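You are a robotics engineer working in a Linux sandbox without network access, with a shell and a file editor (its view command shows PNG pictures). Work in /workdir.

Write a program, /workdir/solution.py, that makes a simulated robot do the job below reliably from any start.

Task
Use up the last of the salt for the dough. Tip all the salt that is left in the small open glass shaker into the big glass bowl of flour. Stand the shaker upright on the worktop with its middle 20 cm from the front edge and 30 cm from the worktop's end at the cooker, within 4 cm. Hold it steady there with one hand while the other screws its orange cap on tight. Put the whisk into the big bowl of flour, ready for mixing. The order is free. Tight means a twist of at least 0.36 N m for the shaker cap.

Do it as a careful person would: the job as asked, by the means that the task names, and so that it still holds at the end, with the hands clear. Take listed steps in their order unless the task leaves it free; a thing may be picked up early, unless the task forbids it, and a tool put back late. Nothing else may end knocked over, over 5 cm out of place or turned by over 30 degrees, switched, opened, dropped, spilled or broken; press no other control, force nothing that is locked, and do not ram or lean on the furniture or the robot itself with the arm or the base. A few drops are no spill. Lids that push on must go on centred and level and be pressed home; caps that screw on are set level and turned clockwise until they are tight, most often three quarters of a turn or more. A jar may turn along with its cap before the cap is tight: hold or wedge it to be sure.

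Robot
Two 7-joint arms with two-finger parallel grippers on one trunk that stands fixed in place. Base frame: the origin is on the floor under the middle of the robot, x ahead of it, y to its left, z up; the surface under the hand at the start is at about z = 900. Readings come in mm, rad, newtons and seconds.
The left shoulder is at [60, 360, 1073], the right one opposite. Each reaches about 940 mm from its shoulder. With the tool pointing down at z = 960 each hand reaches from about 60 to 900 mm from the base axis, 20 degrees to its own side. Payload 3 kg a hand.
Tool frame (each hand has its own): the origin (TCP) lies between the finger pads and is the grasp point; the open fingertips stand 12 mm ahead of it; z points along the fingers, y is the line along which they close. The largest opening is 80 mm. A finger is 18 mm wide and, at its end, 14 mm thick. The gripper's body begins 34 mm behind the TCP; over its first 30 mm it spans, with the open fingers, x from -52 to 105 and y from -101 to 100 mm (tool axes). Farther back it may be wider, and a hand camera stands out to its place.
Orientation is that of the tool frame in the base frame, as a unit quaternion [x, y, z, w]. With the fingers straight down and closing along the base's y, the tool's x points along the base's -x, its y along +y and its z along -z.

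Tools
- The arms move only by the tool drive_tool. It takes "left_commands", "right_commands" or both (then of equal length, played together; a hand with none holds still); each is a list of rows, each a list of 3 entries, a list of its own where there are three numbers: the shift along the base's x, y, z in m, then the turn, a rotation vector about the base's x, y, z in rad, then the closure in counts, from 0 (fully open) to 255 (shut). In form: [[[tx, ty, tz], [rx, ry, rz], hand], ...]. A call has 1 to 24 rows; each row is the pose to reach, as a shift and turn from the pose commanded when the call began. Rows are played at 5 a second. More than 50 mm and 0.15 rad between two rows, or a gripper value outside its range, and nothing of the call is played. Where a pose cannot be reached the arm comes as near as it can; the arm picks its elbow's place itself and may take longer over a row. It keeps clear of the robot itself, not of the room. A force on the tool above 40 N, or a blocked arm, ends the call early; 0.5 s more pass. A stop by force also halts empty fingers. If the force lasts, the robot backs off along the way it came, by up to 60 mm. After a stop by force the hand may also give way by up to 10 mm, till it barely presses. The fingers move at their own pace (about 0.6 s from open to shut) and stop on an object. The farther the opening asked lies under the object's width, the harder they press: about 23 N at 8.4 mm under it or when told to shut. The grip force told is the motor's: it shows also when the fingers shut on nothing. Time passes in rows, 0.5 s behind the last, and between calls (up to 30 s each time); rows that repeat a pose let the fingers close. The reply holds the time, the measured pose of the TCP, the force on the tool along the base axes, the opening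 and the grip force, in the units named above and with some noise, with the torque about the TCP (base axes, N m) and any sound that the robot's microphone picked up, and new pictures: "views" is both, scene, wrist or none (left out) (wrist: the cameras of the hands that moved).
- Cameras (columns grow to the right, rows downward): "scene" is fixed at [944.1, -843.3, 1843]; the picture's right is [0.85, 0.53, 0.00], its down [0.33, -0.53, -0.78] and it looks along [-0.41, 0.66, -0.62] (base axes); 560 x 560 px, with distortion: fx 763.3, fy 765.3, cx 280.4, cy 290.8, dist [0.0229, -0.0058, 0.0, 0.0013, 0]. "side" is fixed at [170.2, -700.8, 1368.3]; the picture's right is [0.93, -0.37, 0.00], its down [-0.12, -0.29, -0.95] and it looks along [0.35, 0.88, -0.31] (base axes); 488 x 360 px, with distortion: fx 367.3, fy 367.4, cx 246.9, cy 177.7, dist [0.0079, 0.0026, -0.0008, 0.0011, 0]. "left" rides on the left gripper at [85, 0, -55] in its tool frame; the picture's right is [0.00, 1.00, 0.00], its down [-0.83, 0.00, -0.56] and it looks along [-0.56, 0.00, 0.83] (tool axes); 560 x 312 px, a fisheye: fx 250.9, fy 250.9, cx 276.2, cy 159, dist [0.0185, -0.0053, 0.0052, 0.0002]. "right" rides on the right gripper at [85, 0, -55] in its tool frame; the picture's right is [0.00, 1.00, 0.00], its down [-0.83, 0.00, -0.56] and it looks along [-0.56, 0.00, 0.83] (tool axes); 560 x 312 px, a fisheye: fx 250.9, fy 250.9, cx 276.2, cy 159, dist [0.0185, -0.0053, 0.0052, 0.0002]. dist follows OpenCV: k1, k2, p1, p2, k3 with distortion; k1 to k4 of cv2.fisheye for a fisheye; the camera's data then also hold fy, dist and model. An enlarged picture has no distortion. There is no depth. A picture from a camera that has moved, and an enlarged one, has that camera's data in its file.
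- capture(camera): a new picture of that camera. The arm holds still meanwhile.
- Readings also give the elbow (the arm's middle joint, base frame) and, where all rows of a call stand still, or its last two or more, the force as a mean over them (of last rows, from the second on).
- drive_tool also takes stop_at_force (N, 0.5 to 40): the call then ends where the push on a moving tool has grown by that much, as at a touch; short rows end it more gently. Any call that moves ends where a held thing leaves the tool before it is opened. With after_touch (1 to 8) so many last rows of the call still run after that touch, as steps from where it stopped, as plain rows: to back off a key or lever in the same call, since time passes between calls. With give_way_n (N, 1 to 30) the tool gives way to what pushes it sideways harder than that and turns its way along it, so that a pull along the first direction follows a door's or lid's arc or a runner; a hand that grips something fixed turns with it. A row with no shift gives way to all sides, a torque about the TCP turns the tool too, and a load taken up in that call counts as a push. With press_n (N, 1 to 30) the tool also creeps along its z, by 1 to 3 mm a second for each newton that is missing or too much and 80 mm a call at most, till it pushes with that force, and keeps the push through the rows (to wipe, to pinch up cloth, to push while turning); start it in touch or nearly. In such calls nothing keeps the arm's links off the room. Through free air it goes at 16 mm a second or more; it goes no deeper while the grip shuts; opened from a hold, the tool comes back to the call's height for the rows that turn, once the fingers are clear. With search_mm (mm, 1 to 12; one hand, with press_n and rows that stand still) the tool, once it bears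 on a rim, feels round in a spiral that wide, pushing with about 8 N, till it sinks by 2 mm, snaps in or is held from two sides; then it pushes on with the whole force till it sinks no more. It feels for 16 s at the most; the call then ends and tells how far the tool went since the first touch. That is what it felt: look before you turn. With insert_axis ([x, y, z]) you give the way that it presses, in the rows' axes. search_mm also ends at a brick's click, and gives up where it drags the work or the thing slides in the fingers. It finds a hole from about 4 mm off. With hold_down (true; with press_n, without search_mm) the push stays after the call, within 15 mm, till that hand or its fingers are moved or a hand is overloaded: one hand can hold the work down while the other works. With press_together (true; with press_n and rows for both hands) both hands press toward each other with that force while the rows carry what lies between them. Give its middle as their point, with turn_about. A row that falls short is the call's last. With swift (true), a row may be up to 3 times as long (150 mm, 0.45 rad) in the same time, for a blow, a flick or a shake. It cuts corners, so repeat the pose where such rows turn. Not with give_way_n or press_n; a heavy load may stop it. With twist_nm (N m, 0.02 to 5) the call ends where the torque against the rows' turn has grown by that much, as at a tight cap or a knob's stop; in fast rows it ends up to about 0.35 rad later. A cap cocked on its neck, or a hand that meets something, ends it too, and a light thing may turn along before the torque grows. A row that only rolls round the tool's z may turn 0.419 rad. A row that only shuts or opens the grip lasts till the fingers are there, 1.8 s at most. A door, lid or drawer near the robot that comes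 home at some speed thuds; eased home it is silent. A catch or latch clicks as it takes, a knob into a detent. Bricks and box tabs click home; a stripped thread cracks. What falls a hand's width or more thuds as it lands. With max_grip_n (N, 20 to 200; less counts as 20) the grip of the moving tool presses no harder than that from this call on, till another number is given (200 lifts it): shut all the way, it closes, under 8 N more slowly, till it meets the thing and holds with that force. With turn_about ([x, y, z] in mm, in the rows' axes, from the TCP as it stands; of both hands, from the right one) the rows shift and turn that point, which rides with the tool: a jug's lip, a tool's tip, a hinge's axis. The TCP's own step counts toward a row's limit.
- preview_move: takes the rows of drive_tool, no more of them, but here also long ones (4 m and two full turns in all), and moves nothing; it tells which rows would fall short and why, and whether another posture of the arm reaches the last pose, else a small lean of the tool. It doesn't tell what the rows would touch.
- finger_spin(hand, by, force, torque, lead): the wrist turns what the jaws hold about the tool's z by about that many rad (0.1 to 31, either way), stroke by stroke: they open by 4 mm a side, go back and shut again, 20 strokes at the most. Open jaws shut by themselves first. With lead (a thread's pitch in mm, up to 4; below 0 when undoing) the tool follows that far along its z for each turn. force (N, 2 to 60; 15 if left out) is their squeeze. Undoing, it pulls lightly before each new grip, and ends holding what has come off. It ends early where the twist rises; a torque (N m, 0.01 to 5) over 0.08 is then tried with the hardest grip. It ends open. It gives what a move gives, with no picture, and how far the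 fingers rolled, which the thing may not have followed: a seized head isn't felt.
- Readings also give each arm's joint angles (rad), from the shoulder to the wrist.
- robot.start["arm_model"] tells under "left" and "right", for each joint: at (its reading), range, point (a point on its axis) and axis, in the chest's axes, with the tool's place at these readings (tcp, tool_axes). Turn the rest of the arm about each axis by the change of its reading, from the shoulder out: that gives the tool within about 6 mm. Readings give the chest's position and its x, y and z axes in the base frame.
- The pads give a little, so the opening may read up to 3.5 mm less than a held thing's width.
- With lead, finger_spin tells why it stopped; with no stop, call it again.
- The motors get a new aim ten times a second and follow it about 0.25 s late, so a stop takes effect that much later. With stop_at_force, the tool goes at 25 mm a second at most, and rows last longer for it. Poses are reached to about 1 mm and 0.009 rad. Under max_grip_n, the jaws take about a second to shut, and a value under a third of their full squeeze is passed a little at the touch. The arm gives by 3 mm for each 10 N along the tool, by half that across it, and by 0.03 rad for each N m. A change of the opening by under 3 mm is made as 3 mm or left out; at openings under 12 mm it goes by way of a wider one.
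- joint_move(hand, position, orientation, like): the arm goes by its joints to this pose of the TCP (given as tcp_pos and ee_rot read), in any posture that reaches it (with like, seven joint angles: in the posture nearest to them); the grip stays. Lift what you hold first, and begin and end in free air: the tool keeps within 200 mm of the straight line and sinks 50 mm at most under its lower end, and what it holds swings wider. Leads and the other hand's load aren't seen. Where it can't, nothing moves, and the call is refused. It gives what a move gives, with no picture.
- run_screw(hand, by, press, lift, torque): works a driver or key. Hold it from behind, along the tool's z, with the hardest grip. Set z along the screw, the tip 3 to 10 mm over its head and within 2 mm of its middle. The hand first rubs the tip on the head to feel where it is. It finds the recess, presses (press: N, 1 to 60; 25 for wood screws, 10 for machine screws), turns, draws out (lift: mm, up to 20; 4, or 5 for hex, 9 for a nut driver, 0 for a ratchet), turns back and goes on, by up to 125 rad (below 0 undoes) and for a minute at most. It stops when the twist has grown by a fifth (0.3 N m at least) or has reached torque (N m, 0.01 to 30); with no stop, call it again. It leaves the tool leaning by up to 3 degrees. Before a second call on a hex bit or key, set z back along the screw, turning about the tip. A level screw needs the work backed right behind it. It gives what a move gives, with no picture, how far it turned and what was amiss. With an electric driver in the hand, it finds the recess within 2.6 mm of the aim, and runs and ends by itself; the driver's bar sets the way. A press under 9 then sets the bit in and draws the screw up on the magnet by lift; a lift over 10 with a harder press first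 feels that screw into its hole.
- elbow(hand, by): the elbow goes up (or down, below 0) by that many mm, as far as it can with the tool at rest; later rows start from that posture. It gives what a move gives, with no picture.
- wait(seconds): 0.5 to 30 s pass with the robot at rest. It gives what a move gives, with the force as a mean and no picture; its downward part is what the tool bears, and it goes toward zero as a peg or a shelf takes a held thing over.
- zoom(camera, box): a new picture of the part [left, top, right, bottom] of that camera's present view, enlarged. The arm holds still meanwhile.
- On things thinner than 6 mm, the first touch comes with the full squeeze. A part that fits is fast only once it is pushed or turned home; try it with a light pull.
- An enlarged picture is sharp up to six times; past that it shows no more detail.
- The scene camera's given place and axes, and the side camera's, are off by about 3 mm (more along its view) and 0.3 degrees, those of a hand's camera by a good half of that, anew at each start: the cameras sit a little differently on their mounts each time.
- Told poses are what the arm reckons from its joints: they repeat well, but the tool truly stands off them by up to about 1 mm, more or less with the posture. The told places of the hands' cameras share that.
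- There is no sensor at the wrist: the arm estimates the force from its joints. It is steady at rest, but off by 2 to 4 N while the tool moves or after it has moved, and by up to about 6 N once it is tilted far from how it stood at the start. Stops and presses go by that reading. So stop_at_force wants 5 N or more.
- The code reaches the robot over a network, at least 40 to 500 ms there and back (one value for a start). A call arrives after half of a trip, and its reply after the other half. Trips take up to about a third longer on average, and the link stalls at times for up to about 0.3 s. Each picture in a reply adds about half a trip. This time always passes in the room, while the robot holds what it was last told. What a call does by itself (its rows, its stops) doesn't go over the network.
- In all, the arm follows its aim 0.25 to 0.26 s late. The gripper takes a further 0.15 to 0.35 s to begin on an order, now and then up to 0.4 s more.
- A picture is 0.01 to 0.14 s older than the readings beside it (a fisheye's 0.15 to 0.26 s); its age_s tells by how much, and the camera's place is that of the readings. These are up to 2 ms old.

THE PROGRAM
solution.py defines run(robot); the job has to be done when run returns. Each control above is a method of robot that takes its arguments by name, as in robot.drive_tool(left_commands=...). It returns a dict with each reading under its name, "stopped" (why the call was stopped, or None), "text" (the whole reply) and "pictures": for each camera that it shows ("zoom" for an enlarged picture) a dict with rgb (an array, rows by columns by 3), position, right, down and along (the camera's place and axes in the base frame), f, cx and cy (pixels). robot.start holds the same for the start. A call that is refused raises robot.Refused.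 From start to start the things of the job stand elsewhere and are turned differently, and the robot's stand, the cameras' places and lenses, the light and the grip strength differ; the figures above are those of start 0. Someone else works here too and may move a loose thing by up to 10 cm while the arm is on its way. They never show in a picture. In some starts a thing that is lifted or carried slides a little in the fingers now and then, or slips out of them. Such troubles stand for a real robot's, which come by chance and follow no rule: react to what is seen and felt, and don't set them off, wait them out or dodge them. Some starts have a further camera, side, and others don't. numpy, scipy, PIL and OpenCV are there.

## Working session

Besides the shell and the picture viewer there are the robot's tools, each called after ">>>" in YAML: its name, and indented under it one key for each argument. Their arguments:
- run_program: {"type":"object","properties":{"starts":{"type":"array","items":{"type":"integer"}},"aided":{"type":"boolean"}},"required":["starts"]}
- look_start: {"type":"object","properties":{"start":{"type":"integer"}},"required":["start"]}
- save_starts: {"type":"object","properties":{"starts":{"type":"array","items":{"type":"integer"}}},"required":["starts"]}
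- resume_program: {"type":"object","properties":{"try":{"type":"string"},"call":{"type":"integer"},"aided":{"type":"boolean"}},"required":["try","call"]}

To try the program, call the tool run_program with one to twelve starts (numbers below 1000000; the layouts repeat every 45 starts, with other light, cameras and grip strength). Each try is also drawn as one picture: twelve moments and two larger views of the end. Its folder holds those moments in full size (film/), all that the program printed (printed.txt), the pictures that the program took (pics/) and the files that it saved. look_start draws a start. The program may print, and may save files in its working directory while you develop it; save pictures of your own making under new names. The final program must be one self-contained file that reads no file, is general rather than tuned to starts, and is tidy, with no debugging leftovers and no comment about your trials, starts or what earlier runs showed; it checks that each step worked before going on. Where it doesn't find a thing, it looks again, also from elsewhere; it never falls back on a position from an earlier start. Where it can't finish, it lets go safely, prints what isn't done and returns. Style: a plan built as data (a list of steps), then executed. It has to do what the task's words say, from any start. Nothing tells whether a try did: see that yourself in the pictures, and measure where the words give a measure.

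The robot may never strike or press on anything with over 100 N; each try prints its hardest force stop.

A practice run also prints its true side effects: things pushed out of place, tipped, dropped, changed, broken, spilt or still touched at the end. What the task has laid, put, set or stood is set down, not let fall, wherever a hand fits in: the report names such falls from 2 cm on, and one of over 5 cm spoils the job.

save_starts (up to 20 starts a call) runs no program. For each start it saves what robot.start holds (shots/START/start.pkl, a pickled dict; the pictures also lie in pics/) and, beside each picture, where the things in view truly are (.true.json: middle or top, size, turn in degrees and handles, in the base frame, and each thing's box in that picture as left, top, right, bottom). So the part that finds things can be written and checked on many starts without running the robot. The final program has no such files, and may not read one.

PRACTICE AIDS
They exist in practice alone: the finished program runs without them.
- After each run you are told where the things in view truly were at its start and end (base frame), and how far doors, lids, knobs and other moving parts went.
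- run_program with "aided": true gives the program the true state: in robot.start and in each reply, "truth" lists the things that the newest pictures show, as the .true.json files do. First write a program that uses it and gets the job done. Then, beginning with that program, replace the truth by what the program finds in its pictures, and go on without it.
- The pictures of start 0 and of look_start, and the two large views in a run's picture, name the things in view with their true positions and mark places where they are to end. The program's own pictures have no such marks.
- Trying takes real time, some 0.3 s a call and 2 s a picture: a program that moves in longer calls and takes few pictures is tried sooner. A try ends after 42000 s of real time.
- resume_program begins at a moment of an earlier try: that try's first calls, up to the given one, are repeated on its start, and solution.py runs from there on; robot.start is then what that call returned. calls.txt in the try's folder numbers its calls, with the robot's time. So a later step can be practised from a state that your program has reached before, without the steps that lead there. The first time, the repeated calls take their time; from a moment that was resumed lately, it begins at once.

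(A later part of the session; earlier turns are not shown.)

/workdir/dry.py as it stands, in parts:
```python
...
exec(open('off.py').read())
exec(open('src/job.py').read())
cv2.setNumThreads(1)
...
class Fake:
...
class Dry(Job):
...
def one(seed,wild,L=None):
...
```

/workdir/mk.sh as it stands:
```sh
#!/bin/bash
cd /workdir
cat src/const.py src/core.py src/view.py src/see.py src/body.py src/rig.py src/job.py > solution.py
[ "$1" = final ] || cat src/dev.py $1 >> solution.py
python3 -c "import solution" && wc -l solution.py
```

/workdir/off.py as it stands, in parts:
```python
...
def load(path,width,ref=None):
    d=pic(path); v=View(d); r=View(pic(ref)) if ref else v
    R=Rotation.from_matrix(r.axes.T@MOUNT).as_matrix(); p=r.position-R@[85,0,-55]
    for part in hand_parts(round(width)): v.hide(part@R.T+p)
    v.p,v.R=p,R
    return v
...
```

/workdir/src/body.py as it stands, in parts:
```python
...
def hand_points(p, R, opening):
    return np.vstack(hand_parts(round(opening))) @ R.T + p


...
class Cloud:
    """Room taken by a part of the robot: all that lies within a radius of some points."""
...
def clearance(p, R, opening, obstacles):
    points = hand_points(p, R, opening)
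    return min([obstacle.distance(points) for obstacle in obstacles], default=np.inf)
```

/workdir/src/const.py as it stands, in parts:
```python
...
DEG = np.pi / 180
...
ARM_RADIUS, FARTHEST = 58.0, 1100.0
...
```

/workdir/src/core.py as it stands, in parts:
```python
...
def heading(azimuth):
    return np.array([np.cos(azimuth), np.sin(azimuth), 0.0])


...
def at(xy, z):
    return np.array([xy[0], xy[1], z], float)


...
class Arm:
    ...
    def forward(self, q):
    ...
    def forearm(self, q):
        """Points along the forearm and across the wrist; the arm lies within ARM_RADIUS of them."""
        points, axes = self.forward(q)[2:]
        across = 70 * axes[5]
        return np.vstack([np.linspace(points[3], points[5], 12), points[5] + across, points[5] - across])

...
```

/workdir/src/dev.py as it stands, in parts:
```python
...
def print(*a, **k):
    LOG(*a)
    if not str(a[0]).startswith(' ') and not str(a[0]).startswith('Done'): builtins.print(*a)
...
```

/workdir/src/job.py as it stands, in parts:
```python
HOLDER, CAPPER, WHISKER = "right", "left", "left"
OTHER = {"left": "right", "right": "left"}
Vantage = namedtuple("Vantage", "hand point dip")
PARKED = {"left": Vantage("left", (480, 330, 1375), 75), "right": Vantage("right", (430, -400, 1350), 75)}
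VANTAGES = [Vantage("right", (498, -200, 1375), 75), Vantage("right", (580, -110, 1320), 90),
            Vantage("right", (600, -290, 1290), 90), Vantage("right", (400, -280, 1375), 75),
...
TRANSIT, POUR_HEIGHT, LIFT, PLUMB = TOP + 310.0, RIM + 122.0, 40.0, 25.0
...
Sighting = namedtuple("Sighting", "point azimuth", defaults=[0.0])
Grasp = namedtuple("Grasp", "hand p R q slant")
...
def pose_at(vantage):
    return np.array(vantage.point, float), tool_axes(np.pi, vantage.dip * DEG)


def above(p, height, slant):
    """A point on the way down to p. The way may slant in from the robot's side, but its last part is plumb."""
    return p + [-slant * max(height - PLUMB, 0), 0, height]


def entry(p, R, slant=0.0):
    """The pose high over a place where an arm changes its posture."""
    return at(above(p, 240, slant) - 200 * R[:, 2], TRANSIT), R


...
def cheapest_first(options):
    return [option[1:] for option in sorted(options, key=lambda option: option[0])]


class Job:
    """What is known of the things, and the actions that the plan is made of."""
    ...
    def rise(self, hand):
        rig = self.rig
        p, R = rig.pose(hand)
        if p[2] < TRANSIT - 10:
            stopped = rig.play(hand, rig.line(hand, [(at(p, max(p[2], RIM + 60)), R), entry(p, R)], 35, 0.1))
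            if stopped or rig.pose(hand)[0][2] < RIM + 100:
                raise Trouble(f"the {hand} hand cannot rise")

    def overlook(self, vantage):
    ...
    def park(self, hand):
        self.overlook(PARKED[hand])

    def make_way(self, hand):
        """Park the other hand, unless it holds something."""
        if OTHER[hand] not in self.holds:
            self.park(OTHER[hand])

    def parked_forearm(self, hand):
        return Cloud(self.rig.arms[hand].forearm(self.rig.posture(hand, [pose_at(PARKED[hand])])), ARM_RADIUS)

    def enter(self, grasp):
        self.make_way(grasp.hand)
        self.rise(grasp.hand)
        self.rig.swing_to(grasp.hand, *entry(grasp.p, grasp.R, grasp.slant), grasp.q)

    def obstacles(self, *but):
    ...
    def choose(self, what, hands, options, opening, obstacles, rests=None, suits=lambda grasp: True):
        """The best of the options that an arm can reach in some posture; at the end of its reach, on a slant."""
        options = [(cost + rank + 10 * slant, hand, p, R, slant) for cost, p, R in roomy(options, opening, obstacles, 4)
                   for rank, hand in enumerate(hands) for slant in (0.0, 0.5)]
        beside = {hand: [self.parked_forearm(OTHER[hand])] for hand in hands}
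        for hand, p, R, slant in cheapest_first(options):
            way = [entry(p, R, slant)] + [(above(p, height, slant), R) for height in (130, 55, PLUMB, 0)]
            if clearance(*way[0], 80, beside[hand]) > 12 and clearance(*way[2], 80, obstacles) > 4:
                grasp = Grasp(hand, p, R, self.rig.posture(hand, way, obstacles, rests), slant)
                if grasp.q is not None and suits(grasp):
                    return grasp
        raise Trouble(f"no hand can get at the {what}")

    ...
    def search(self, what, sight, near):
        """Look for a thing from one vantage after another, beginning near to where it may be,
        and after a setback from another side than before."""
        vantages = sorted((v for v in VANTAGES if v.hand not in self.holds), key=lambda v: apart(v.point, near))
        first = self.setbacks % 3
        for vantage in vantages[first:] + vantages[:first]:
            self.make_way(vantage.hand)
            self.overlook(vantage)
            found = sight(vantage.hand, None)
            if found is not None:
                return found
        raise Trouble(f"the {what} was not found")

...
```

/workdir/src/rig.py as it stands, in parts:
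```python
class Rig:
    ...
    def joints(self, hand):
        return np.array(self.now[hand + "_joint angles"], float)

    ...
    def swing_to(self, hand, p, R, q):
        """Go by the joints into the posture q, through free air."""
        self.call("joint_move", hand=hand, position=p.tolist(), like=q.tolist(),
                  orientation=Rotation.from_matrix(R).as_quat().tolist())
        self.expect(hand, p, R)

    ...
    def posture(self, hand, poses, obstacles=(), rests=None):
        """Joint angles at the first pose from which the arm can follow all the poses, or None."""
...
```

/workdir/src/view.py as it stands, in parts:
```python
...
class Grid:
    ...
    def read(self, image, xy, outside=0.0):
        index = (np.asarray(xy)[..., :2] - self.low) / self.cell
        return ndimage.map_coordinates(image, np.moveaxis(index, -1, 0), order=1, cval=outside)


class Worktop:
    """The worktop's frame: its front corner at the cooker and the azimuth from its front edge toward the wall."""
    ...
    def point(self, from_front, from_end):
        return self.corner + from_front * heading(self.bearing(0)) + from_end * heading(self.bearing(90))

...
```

View /tmp/m1.png

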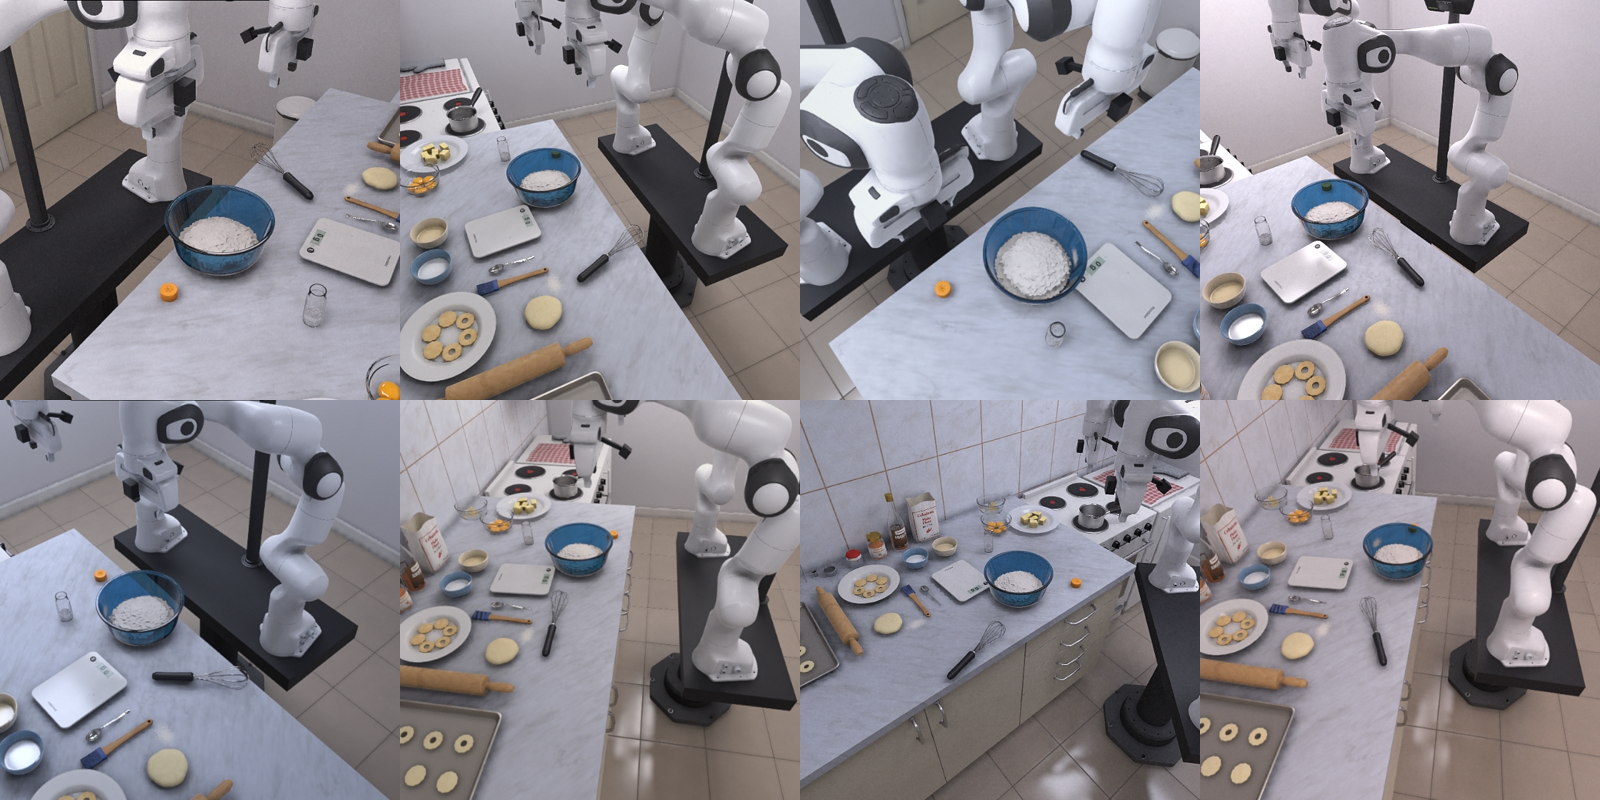

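```bash
cd /workdir; python3 - <<'EOF'
s=open('src/job.py').read()
s=s.replace('''        beside = {hand: [self.parked_forearm(OTHER[hand])] for hand in hands}
        for hand, p, R, slant in cheapest_first(options):
            way = [entry(p, R, slant)] + [(above(p, height, slant), R) for height in (130, 55, PLUMB, 0)]
            if clearance(*way[0], 80, beside[hand]) > 12 and clearance(*way[2], 80, obstacles) > 4:
                grasp = Grasp(hand, p, R, self.rig.posture(hand, way, obstacles, rests), slant)
                if grasp.q is not None and suits(grasp):
                    return grasp
''','''        for hand, p, R, slant in cheapest_first(options):
            way = [(above(p, height, slant), R) for height in (130, 55, PLUMB, 0)]
            grasp = Grasp(hand, p, R, self.rig.posture(hand, [entry(p, R, slant)] + way, obstacles, rests), slant)
            if grasp.q is not None and clearance(*way[1], 80, obstacles) > 4 and suits(grasp):
                return grasp
''')
s=s.replace('''    def make_way(self, hand):
        """Park the other hand, unless it holds something."""
        if OTHER[hand] not in self.holds:
            self.park(OTHER[hand])

    def parked_forearm(self, hand):
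        return Cloud(self.rig.arms[hand].forearm(self.rig.posture(hand, [pose_at(PARKED[hand])])), ARM_RADIUS)

    def enter(self, grasp):
        self.make_way(grasp.hand)
        self.rise(grasp.hand)
        self.rig.swing_to(grasp.hand, *entry(grasp.p, grasp.R, grasp.slant), grasp.q)
''','''    def make_way(self, hand, pose):
        """Park the other hand, unless it holds something; farther out if its arm would crowd this hand's pose."""
        other = "left" if hand == "right" else "right"
        if other not in self.holds:
            parked = self.rig.arms[other].forearm(self.rig.posture(other, [pose_at(PARKED[other])]))
            crowded = clearance(*pose, 80, [Cloud(parked, ARM_RADIUS)]) < 40
            self.overlook((PARKED_WIDE if crowded else PARKED)[other])

    def enter(self, grasp):
        pose = entry(grasp.p, grasp.R, grasp.slant)
        self.make_way(grasp.hand, pose)
        self.rise(grasp.hand)
        self.rig.swing_to(grasp.hand, *pose, grasp.q)
''')
s=s.replace('''            self.make_way(vantage.hand)
''','''            self.make_way(vantage.hand, pose_at(vantage))
''')
s=s.replace('''OTHER = {"left": "right", "right": "left"}
''','')
s=s.replace('''VANTAGES = [''','''PARKED_WIDE = {"left": Vantage("left", (340, 600, 1350), 75), "right": Vantage("right", (340, -600, 1350), 75)}
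VANTAGES = [''',1)
open('src/job.py','w').write(s)
EOF
cat > t_park.py <<'EOF'
import dry
from dry import *
old=Job.make_way
def mw(s,hand,pose):
    old(s,hand,pose)
    o='left' if hand=='right' else 'right'
    if o in s.holds: return
    rig=s.rig
    f=lambda q:clearance(*pose,80,[Cloud(rig.arms[o].forearm(q),ARM_RADIUS)])
    h=lambda q:clearance(*pose,80,[Cloud(hand_points(*rig.arms[o].forward(q)[:2],80),0)])
    q0=rig.posture(o,[pose_at(PARKED[o])]); q1=rig.joints(o)
    if min(f(q0),h(q0))<60: s.notes.append(f'{hand} {s.rig.robot.action} {np.round(pose[0]).astype(int).tolist()} parked {f(q0):.0f}/{h(q0):.0f} now {f(q1):.0f}/{h(q1):.0f}')
Job.make_way=mw
if len(sys.argv)==1:
    one(11,False); one(111,True)
    c=np.array([350,-450,900.])
    one(0,False,dict(corner=c,bowl=at((452,35),900),shaker=at((738,-44),998),cap=at((429.3,-149.5),921.5),whisk=Sighting(c+[100,900,14],1.)))
else:
    for k in range(int(sys.argv[1]),int(sys.argv[2])): one(k,len(sys.argv)>3)
EOF
python3 t_park.py | cut -c1-250; (timeout 500 python3 t_park.py 0 50 > /tmp/a.txt &); timeout 500 python3 t_park.py 100 150 w > /tmp/b.txt; sleep 20; grep -h parked /tmp/a.txt /tmp/b.txt | cut -c1-230
```

```text
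11 ['left take_cap [353, -236, 1210] parked 11/45 now 119/170'] | c [350, -500] b [500, -17] s [629, -230] cap [430, -200] w [523, 449] -47
111 ['slant cap', 'left take_cap [320, -216, 1210] parked 2/91 now 80/190', "HAND (0, 'left', 'screw_cap')"] | c [400, -500] b [590, 20] s [794, -66] cap [539, -151] w [593, 561] -91
0 ['left take_cap [338, -240, 1210] parked 2/50 now 70/130'] | c [350, -450] b [452, 35] s [738, -44] cap [429, -150] w [450, 450] 57
0 ['left take_cap [451, -179, 1210] parked 76/54 now 81/54'] | c [450, -450] b [640, 70] s [721, -215] cap [530, -150] w [590, 484] 38
2 ['left take_cap [451, -179, 1210] parked 76/54 now 81/54'] | c [450, -450] b [640, 70] s [926, -192] cap [530, -150] w [630, 541] -112
3 ['left take_cap [451, -229, 1210] parked 55/15 now 57/15'] | c [450, -500] b [640, 20] s [922, -90] cap [530, -200] w [572, 474] -139
7 ['left take_cap [453, -186, 1210] parked 68/40 now 73/40'] | c [450, -450] b [618, 57] s [921, -75] cap [530, -150] w [545, 424] -88
11 ['left take_cap [353, -236, 1210] parked 11/45 now 119/170'] | c [350, -500] b [500, -17] s [629, -230] cap [430, -200] w [523, 449] -47
12 ['left take_cap [415, -204, 1210] parked 49/31 now 56/31'] | c [400, -450] b [509, 52] s [753, -149] cap [480, -150] w [622, 269] 143
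14 ['right bring_shaker [682, 112, 1210] parked 156/51 now 156/51'] | c [350, -400] b [540, 120] s [796, 97] cap [430, -100] w [517, 409] 94
15 ['left take_cap [448, -207, 1210] parked 60/15 now 64/15'] | c [450, -450] b [574, 35] s [861, -175] cap [530, -150] w [560, 392] -15
16 ['left take_cap [415, -204, 1210] parked 49/31 now 56/31'] | c [400, -450] b [499, 72] s [825, -213] cap [480, -150] w [673, 530] -164
18 ['left take_cap [461, -198, 1210] parked 58/11 now 63/11'] | c [450, -450] b [568, 40] s [881, -41] cap [530, -150] w [553, 377] -67
19 ['left take_cap [392, -224, 1210] parked 33/35 now 118/139'] | c [400, -450] b [517, 37] s [742, 3] cap [480, -150] w [562, 489] -68
20 ['left take_cap [461, -198, 1210] parked 58/11 now 63/11'] | c [450, -450] b [552, 93] s [818, -198] cap [530, -150] w [485, 482] 70
23 ['left take_cap [365, -204, 1210] parked 29/56 now 141/181'] | c [350, -450] b [453, 44] s [783, 45] cap [430, -150] w [414, 271] 78
25 ['left take_cap [401, -229, 1210] parked 37/29 now 155/174'] | c [400, -500] b [590, 20] s [717, -156] cap [480, -200] w [544, 532] -53
26 ['left take_cap [451, -179, 1210] parked 76/54 now 81/54'] | c [450, -450] b [640, 70] s [925, -50] cap [530, -150] w [546, 303] 20
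29 ['left take_cap [457, -242, 1210] parked 47/3 now 50/3'] | c [450, -500] b [592, 12] s [744, -264] cap [530, -200] w [633, 343] -172
30 ['left take_cap [351, -229, 1210] parked 19/56 now 129/178'] | c [350, -500] b [449, 51] s [817, -1] cap [430, -200] w [397, 301] -36
32 ['left take_cap [457, -242, 1210] parked 47/3 now 50/3'] | c [450, -500] b [578, 19] s [892, 31] cap [530, -200] w [707, 351] 119
33 ['left take_cap [451, -179, 1210] parked 76/54 now 81/54'] | c [450, -450] b [631, 61] s [866, -109] cap [530, -150] w [654, 493] -107
34 ['left take_cap [351, -229, 1210] parked 19/56 now 129/178'] | c [350, -500] b [464, 58] s [738, -26] cap [430, -200] w [489, 464] 8
36 ['left take_cap [401, -229, 1210] parked 37/29 now 155/174'] | c [400, -500] b [590, 20] s [897, -145] cap [480, -200] w [502, 353] 13
39 ['left take_cap [465, -204, 1210] parked 56/2 now 61/2'] | c [450, -450] b [554, 67] s [863, 25] cap [530, -150] w [579, 428] 57
44 ['left take_cap [401, -229, 1210] parked 37/29 now 155/174'] | c [400, -500] b [590, 20] s [703, -165] cap [480, -200] w [635, 377] 164
45 ['left take_cap [451, -179, 1210] parked 76/54 now 81/54'] | c [450, -450] b [616, 127] s [845, 22] cap [530, -150] w [583, 478] -33
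47 ['left take_cap [357, -192, 1210] parked 41/67 now 53/67'] | c [350, -450] b [487, 42] s [866, -121] cap [430, -150] w [442, 416] 105
101 ['left take_cap [446, -173, 1210] parked 65/24 now 70/24'] | c [400, -400] b [590, 120] s [868, 13] cap [506, -113] w [673, 417] 170
102 ['left take_cap [394, -220, 1210] parked 41/36 now 51/36'] | c [400, -500] b [572, 16] s [841, -126] cap [474, -191] w [649, 344] 153
103 ['left take_cap [386, -204, 1210] parked 50/50 now 61/50'] | c [400, -450] b [590, 70] s [887, -188] cap [465, -175] w [505, 406] -7
104 ['left take_cap [430, -186, 1210] parked 78/59 now 81/59'] | c [400, -400] b [512, 95] s [759, 64] cap [510, -157] w [455, 406] 92
105 ['left take_cap [368, -173, 1210] parked 44/78 now 52/78'] | c [400, -450] b [500, 91] s [765, -156] cap [466, -90] w [567, 544] -108
107 ['left take_cap [412, -212, 1210] parked 43/24 now 50/24'] | c [350, -450] b [490, 118] s [740, -196] cap [472, -152] w [431, 569] -97
108 ['left take_cap [426, -202, 1210] parked 53/3 now 60/3'] | c [350, -400] b [452, 122] s [674, -146] cap [468, -129] w [406, 483] 12
111 ['slant cap', 'left take_cap [320, -216, 1210] parked 2/91 now 80/190', "HAND (0, 'left', 'screw_cap')"] | c [400, -500] b [590, 20] s [794, -66] cap [539, -151] w [593, 561] -91
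112 ['left take_cap [346, -260, 1210] parked -4/58 now 100/151'] | c [350, -500] b [520, -18] s [829, -189] cap [425, -231] w [472, 492] 3
114 ['left take_cap [314, -227, 1210] parked 9/89 now 112/183'] | c [350, -450] b [540, 70] s [725, -2] cap [393, -199] w [527, 375] 141
116 ['left take_cap [322, -238, 1210] parked 3/80 now 106/173'] | c [350, -500] b [536, 94] s [745, -85] cap [401, -209] w [421, 428] -66
118 ['left take_cap [487, -193, 1210] parked 69/3 now 75/3'] | c [400, -400] b [518, 106] s [801, -159] cap [541, -128] w [585, 597] -154
119 ['left take_cap [467, -143, 1210] parked 84/56 now 89/56'] | c [400, -400] b [572, 97] s [861, -163] cap [536, -94] w [592, 646] -131
121 ['left take_cap [417, -236, 1210] parked 39/24 now 154/169'] | c [400, -450] b [590, 70] s [878, -40] cap [497, -207] w [540, 452] -103
123 ['left take_cap [372, -221, 1210] parked 23/43 now 132/164'] | c [350, -450] b [540, 70] s [668, -163] cap [437, -166] w [595, 292] 115
126 ['left take_cap [436, -273, 1210] parked 30/31 now 117/128'] | c [400, -500] b [497, 97] s [693, -238] cap [556, -229] w [526, 354] -138
127 ['slant shaker', 'left take_cap [432, -234, 1210] parked 43/14 now 49/14'] | c [400, -500] b [590, 20] s [914, -18] cap [506, -192] w [680, 257] 162
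129 ['left take_cap [422, -253, 1210] parked 31/23 now 139/155'] | c [400, -450] b [590, 70] s [898, 57] cap [502, -225] w [673, 342] 150
131 ['left take_cap [406, -236, 1210] parked 31/37 now 124/170', "HAND (0, 'left', 'screw_cap')"] | c [400, -450] b [543, 48] s [897, -41] cap [527, -192] w [577, 401] 80
134 ['left take_cap [411, -193, 1210] parked 67/56 now 80/56'] | c [450, -400] b [594, 174] s [790, 77] cap [490, -164] w [473, 462] -39
136 ['left take_cap [460, -252, 1210] parked 46/2 now 49/2'] | c [450, -500] b [640, 20] s [741, -155] cap [537, -216] w [635, 323] -132
139 ['left take_cap [407, -266, 1210] parked 20/24 now 129/144'] | c [400, -450] b [504, 39] s [912, -193] cap [486, -237] w [501, 365] -132
140 ['left take_cap [378, -168, 1210] parked 52/80 now 63/80', "HAND (0, 'left', 'screw_cap')"] | c [400, -450] b [561, 57] s [820, -47] cap [489, -104] w [528, 585] -144
141 ['left take_cap [410, -231, 1210] parked 39/26 now 158/172'] | c [400, -450] b [490, 52] s [803, -34] cap [490, -203] w [640, 423] -151
143 ['left take_cap [486, -166, 1210] parked 75/36 now 80/36'] | c [450, -450] b [591, 109] s [898, 53] cap [559, -124] w [588, 483] 53
145 ['left take_cap [365, -259, 1210] parked 5/42 now 111/150'] | c [400, -450] b [590, 70] s [891, -155] cap [444, -230] w [486, 557] -85
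149 ['left take_cap [456, -244, 1210] parked 47/4 now 49/4'] | c [400, -500] b [590, 20] s [781, -208] cap [529, -201] w [613, 299] 127
```

```bash
cd /workdir; python3 - <<'EOF'
s=open('src/job.py').read()
s=s.replace('''            parked = self.rig.arms[other].forearm(self.rig.posture(other, [pose_at(PARKED[other])]))
            crowded = clearance(*pose, 80, [Cloud(parked, ARM_RADIUS)]) < 40
            self.overlook((PARKED_WIDE if crowded else PARKED)[other])
''','''            parked = pose_at(PARKED[other])
            forearm = self.rig.arms[other].forearm(self.rig.posture(other, [parked]))
            room = clearance(*pose, 80, [Cloud(forearm, ARM_RADIUS), Cloud(hand_points(*parked, 80), 0.0)])
            self.overlook((PARKED if room > 60 else PARKED_WIDE)[other])
''')
open('src/job.py','w').write(s)
s=open('t_park.py').read()
s=s.replace("if min(f(q0),h(q0))<60:","if min(f(q1),h(q1))<62 or (min(f(q0),h(q0))<60 and rig.robot.action!='take_cap'):")
open('t_park.py','w').write(s)
EOF
(timeout 500 python3 t_park.py 0 50 > /tmp/a.txt &); timeout 500 python3 t_park.py 100 150 w > /tmp/b.txt; sleep 20; grep -hv " ok " /tmp/a.txt /tmp/b.txt | cut -c1-230; python3 - <<'EOF'
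import sys; sys.argv=['x']
exec(open('/workdir/dry.py').read().split("if __name__")[0])
rb=Fake(); rb.bowl=None; job=Dry(rb); rig=job.rig
# how close do vantages come to the parked other arm
for v in VANTAGES:
    o='left' if v.hand=='right' else 'right'; parked=pose_at(PARKED[o])
    fa=rig.arms[o].forearm(rig.posture(o,[parked]))
    print(v, round(clearance(*pose_at(v),80,[Cloud(fa,ARM_RADIUS),Cloud(hand_points(*parked,80),0.)])))
for h in PARKED: print(h,np.round(rig.posture(h,[pose_at(PARKED_WIDE[h])]),2), np.round(rig.arms[h].forward(rig.posture(h,[pose_at(PARKED_WIDE[h])]))[2][[3,5]]))
EOF
```

```text
14 ['right bring_shaker [682, 112, 1210] parked 156/51 now 330/346'] | c [350, -400] b [540, 120] s [796, 97] cap [430, -100] w [517, 409] 94
22 ['FAIL bring_shaker: no hand can get at the shaker', 'FAIL bring_shaker: no hand can get at the shaker'] | c [450, -450] b [640, 70] s [832, 86] cap [530, -150] w [717, 528] -161
28 ["short 7 ('left', array([ 580., -154., 1131.]), 'bring_shaker')"] | c [400, -400] b [567, 84] s [892, 125] cap [480, -100] w [508, 603] -61
100 ["short 36 ('left', array([ 633., -153., 1131.]), 'bring_shaker')"] | c [450, -400] b [569, 85] s [919, 112] cap [475, -131] w [673, 473] 178
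111 ['slant cap', "HAND (0, 'left', 'screw_cap')"] | c [400, -500] b [590, 20] s [794, -66] cap [539, -151] w [593, 561] -91
113 ['left take_cap [424, -185, 1210] parked 77/62 now 83/62'] | c [400, -500] b [590, 20] s [782, 40] cap [504, -156] w [598, 363] -127
122 ['slant cap', "HAND (0, 'left', 'screw_cap')"] | c [450, -400] b [640, 120] s [810, -105] cap [599, -65] w [730, 593] -168
125 ["short 31 ('left', array([ 587., -157., 1131.]), 'bring_shaker')"] | c [400, -400] b [529, 102] s [868, 100] cap [504, -78] w [569, 596] -101
127 ['slant shaker'] | c [400, -500] b [590, 20] s [914, -18] cap [506, -192] w [680, 257] 162
128 ["short 32 ('left', array([ 558., -211., 1144.]), 'bring_shaker')"] | c [400, -450] b [533, 78] s [904, 41] cap [436, -124] w [634, 311] 115
131 ["HAND (0, 'left', 'screw_cap')"] | c [400, -450] b [543, 48] s [897, -41] cap [527, -192] w [577, 401] 80
140 ["HAND (0, 'left', 'screw_cap')"] | c [400, -450] b [561, 57] s [820, -47] cap [489, -104] w [528, 585] -144
Vantage(hand='right', point=(498, -200, 1375), dip=75) 326
Vantage(hand='right', point=(580, -110, 1320), dip=90) 238
Vantage(hand='right', point=(600, -290, 1290), dip=90) 420
Vantage(hand='right', point=(400, -280, 1375), dip=75) 404
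Vantage(hand='right', point=(480, -20, 1290), dip=75) 147
Vantage(hand='left', point=(480, 330, 1375), dip=75) 503
Vantage(hand='left', point=(560, 500, 1300), dip=75) 695
Vantage(hand='left', point=(580, 150, 1320), dip=90) 352
Vantage(hand='left', point=(420, 480, 1350), dip=75) 651
Vantage(hand='left', point=(720, 310, 1230), dip=90) 556
Vantage(hand='left', point=(660, 220, 1270), dip=75) 454
left [-0.68 -0.35  0.05  1.68 -0.15  2.01 -0.68] [[  40.  338. 1398.]
 [ 328.  544. 1568.]]
right [-0.68 -0.35  0.05  1.68 -0.15  2.01 -0.68] [[  40. -338. 1398.]
 [ 328. -544. 1568.]]
```

```bash
cd /workdir; cat > t_real.py <<'EOF'
import dry
from dry import *
old=Job.overlook
def ov(s,v):
    if v in PARKED_WIDE.values() and 'wide' not in s.notes: s.notes.append('wide')
    old(s,v)
Job.overlook=ov
for k in range(int(sys.argv[1]),int(sys.argv[2])):
    T={}
    for f in glob.glob(f'shots/{k}/pics/*.true.json'):
        for t in json.load(open(f))['things']: T[t['name']]=t
    try:
        top=T['worktop front']; az=(top['yaw']+90)*DEG
        W=Worktop(np.array(top['top']),az); c=W.point(-125,-750)
        w=T['whisk']; waz=w['yaw']*DEG
        capn=[n for n in T if 'cap' in n]
        cap=at(T[capn[0]]['centre'],921.5) if capn else at(Worktop(c,az).point(80,300),921.5)
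        one(k,False,dict(corner=c,az=az,bowl=at(T['glass mixing bowl']['centre'],900),shaker=at(T['salt shaker']['centre'],998),cap=cap,whisk=Sighting(at(w['centre'],914)-69*heading(waz),waz)))
    except KeyError as e: print(k,'missing',e)
EOF
(timeout 500 python3 t_real.py 0 22 > /tmp/a.txt 2>&1 &); timeout 500 python3 t_real.py 22 45 > /tmp/b.txt 2>&1; sleep 15; cat /tmp/a.txt /tmp/b.txt | cut -c1-200
```

```text
0 ['wide'] | c [350, -450] b [454, 34] s [738, -44] cap [430, -150] w [507, 383] 154
1 ok | c [400, -450] b [590, 70] s [727, -159] cap [480, -150] w [506, 495] -40
2 ok | c [400, -400] b [494, 160] s [703, 35] cap [480, -100] w [434, 395] 35
3 ['wide'] | c [350, -450] b [448, 70] s [751, -160] cap [430, -150] w [416, 487] -103
4 ['wide'] | c [400, -450] b [525, 53] s [835, -86] cap [480, -150] w [438, 308] 5
5 ['wide'] | c [400, -500] b [590, 20] s [684, -260] cap [480, -200] w [565, 420] -160
6 ['wide'] | c [450, -450] b [573, 80] s [784, -104] cap [530, -150] w [613, 491] -110
7 ok | c [350, -450] b [540, 70] s [819, 6] cap [430, -150] w [395, 413] 47
8 ok | c [350, -450] b [540, 70] s [745, -157] cap [430, -150] w [556, 403] 80
9 ['wide'] | c [400, -500] b [496, 32] s [725, -208] cap [480, -200] w [556, 325] 72
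10 ['wide'] | c [400, -500] b [590, 20] s [746, -226] cap [480, -200] w [567, 253] 83
11 ok | c [350, -450] b [540, 70] s [711, -17] cap [430, -150] w [423, 469] 13
12 ['wide'] | c [400, -500] b [590, 20] s [714, -162] cap [480, -200] w [451, 304] 30
13 ['wide'] | c [350, -450] b [448, 50] s [642, -210] cap [430, -150] w [549, 578] -89
14 ['wide'] | c [450, -400] b [549, 102] s [805, 96] cap [530, -100] w [627, 564] -118
15 ok | c [400, -450] b [590, 70] s [869, -104] cap [480, -150] w [521, 292] 91
16 ['wide'] | c [400, -450] b [505, 98] s [851, -74] cap [480, -150] w [483, 408] 27
17 ok | c [350, -400] b [540, 120] s [762, 42] cap [430, -100] w [496, 473] -95
18 ok | c [400, -450] b [590, 70] s [826, -29] cap [480, -150] w [458, 419] 35
19 ['wide'] | c [400, -400] b [495, 100] s [790, -110] cap [480, -100] w [485, 483] 43
20 ok | c [400, -400] b [590, 120] s [829, 43] cap [480, -100] w [446, 420] 37
21 ['wide'] | c [400, -450] b [507, 47] s [787, -93] cap [480, -150] w [506, 338] 110
22 ok | c [400, -400] b [590, 120] s [707, -73] cap [480, -100] w [470, 442] -14
23 ok | c [350, -450] b [455, 120] s [617, -65] cap [430, -150] w [511, 350] 134
24 ok | c [350, -450] b [540, 70] s [655, -150] cap [430, -150] w [417, 290] 0
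25 ok | c [450, -400] b [542, 183] s [783, -120] cap [530, -100] w [539, 612] -99
26 ok | c [350, -450] b [540, 70] s [656, -116] cap [430, -150] w [501, 429] 65
27 ok | c [400, -450] b [590, 70] s [770, -19] cap [480, -150] w [557, 549] -132
28 ok | c [400, -400] b [515, 101] s [808, 58] cap [480, -100] w [576, 506] 168
29 ok | c [400, -450] b [590, 70] s [841, -53] cap [480, -150] w [614, 484] -89
30 ok | c [350, -450] b [540, 70] s [770, -74] cap [430, -150] w [426, 543] -96
31 ok | c [350, -450] b [540, 70] s [759, 48] cap [430, -150] w [538, 297] 110
32 ['wide'] | c [450, -500] b [640, 20] s [825, -86] cap [530, -200] w [627, 339] -164
33 ['wide'] | c [350, -500] b [468, 50] s [648, -183] cap [430, -200] w [393, 427] -33
34 ok | c [350, -450] b [540, 70] s [754, -156] cap [430, -150] w [533, 516] 178
35 ['wide'] | c [350, -500] b [540, 20] s [799, -127] cap [430, -200] w [394, 264] 23
36 ok | c [350, -450] b [540, 70] s [763, -162] cap [430, -150] w [520, 355] 135
37 ok | c [400, -450] b [590, 70] s [909, -15] cap [480, -150] w [446, 514] -30
38 ['wide'] | c [400, -450] b [525, 82] s [723, -111] cap [480, -150] w [533, 306] 90
39 ['slant whisk'] | c [247, -248] b [750, -14] s [904, -292] cap [516, -92] w [899, 361] -122
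40 ['wide'] | c [400, -450] b [489, 80] s [664, -154] cap [480, -150] w [479, 404] 85
41 ok | c [400, -450] b [590, 70] s [828, 42] cap [480, -150] w [469, 402] 36
42 ok | c [350, -450] b [540, 70] s [854, -10] cap [430, -150] w [504, 423] -120
43 ok | c [350, -400] b [540, 120] s [604, -69] cap [430, -100] w [493, 346] 115
44 ok | c [400, -400] b [503, 157] s [834, 13] cap [480, -100] w [492, 566] -66
```

```bash
cd /workdir; ./mk.sh final; awk 'length>120' solution.py; python3 -m pyflakes solution.py 2>&1 | head; cp solution.py keep_040.py; diff keep_037.py keep_040.py
```

```text
1477 solution.py
python3.13: No module named pyflakes
653,655c653,657
< class OtherHand:
<     def __init__(self, p, R, opening):
<         self.tree = spatial.cKDTree(hand_points(p, R, opening))
---
> class Cloud:
>     """Room taken by a part of the robot: all that lies within a radius of some points."""
> 
>     def __init__(self, points, radius):
>         self.tree, self.radius = spatial.cKDTree(points), radius
658c660
<         return self.tree.query(points)[0].min() - 1.0
---
>         return self.tree.query(points)[0].min() - self.radius
800a803
> PARKED_WIDE = {"left": Vantage("left", (340, 600, 1350), 75), "right": Vantage("right", (340, -600, 1350), 75)}
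816a820,823
> def pose_at(vantage):
>     return np.array(vantage.point, float), tool_axes(np.pi, vantage.dip * DEG)
> 
> 
862c869
<         point, looking = np.array(vantage.point, float), tool_axes(np.pi, vantage.dip * DEG)
---
>         point, looking = pose_at(vantage)
875,876c882,883
<     def make_way(self, hand):
<         """Park the other hand, unless it holds something."""
---
>     def make_way(self, hand, pose):
>         """Park the other hand, unless it holds something; farther out if its arm would crowd this hand's pose."""
879c886,889
<             self.park(other)
---
>             parked = pose_at(PARKED[other])
>             forearm = self.rig.arms[other].forearm(self.rig.posture(other, [parked]))
>             room = clearance(*pose, 80, [Cloud(forearm, ARM_RADIUS), Cloud(hand_points(*parked, 80), 0.0)])
>             self.overlook((PARKED if room > 60 else PARKED_WIDE)[other])
882c892,893
<         self.make_way(grasp.hand)
---
>         pose = entry(grasp.p, grasp.R, grasp.slant)
>         self.make_way(grasp.hand, pose)
884c895
<         self.rig.swing_to(grasp.hand, *entry(grasp.p, grasp.R, grasp.slant), grasp.q)
---
>         self.rig.swing_to(grasp.hand, *pose, grasp.q)
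916c927
<             self.make_way(vantage.hand)
---
>             self.make_way(vantage.hand, pose_at(vantage))
1215c1226
<         return self.obstacles("shaker") + [OtherHand(*self.rig.pose(HOLDER), self.rig.width(HOLDER))]
---
>         return self.obstacles("shaker") + [Cloud(hand_points(*self.rig.pose(HOLDER), self.rig.width(HOLDER)), 1.0)]
```

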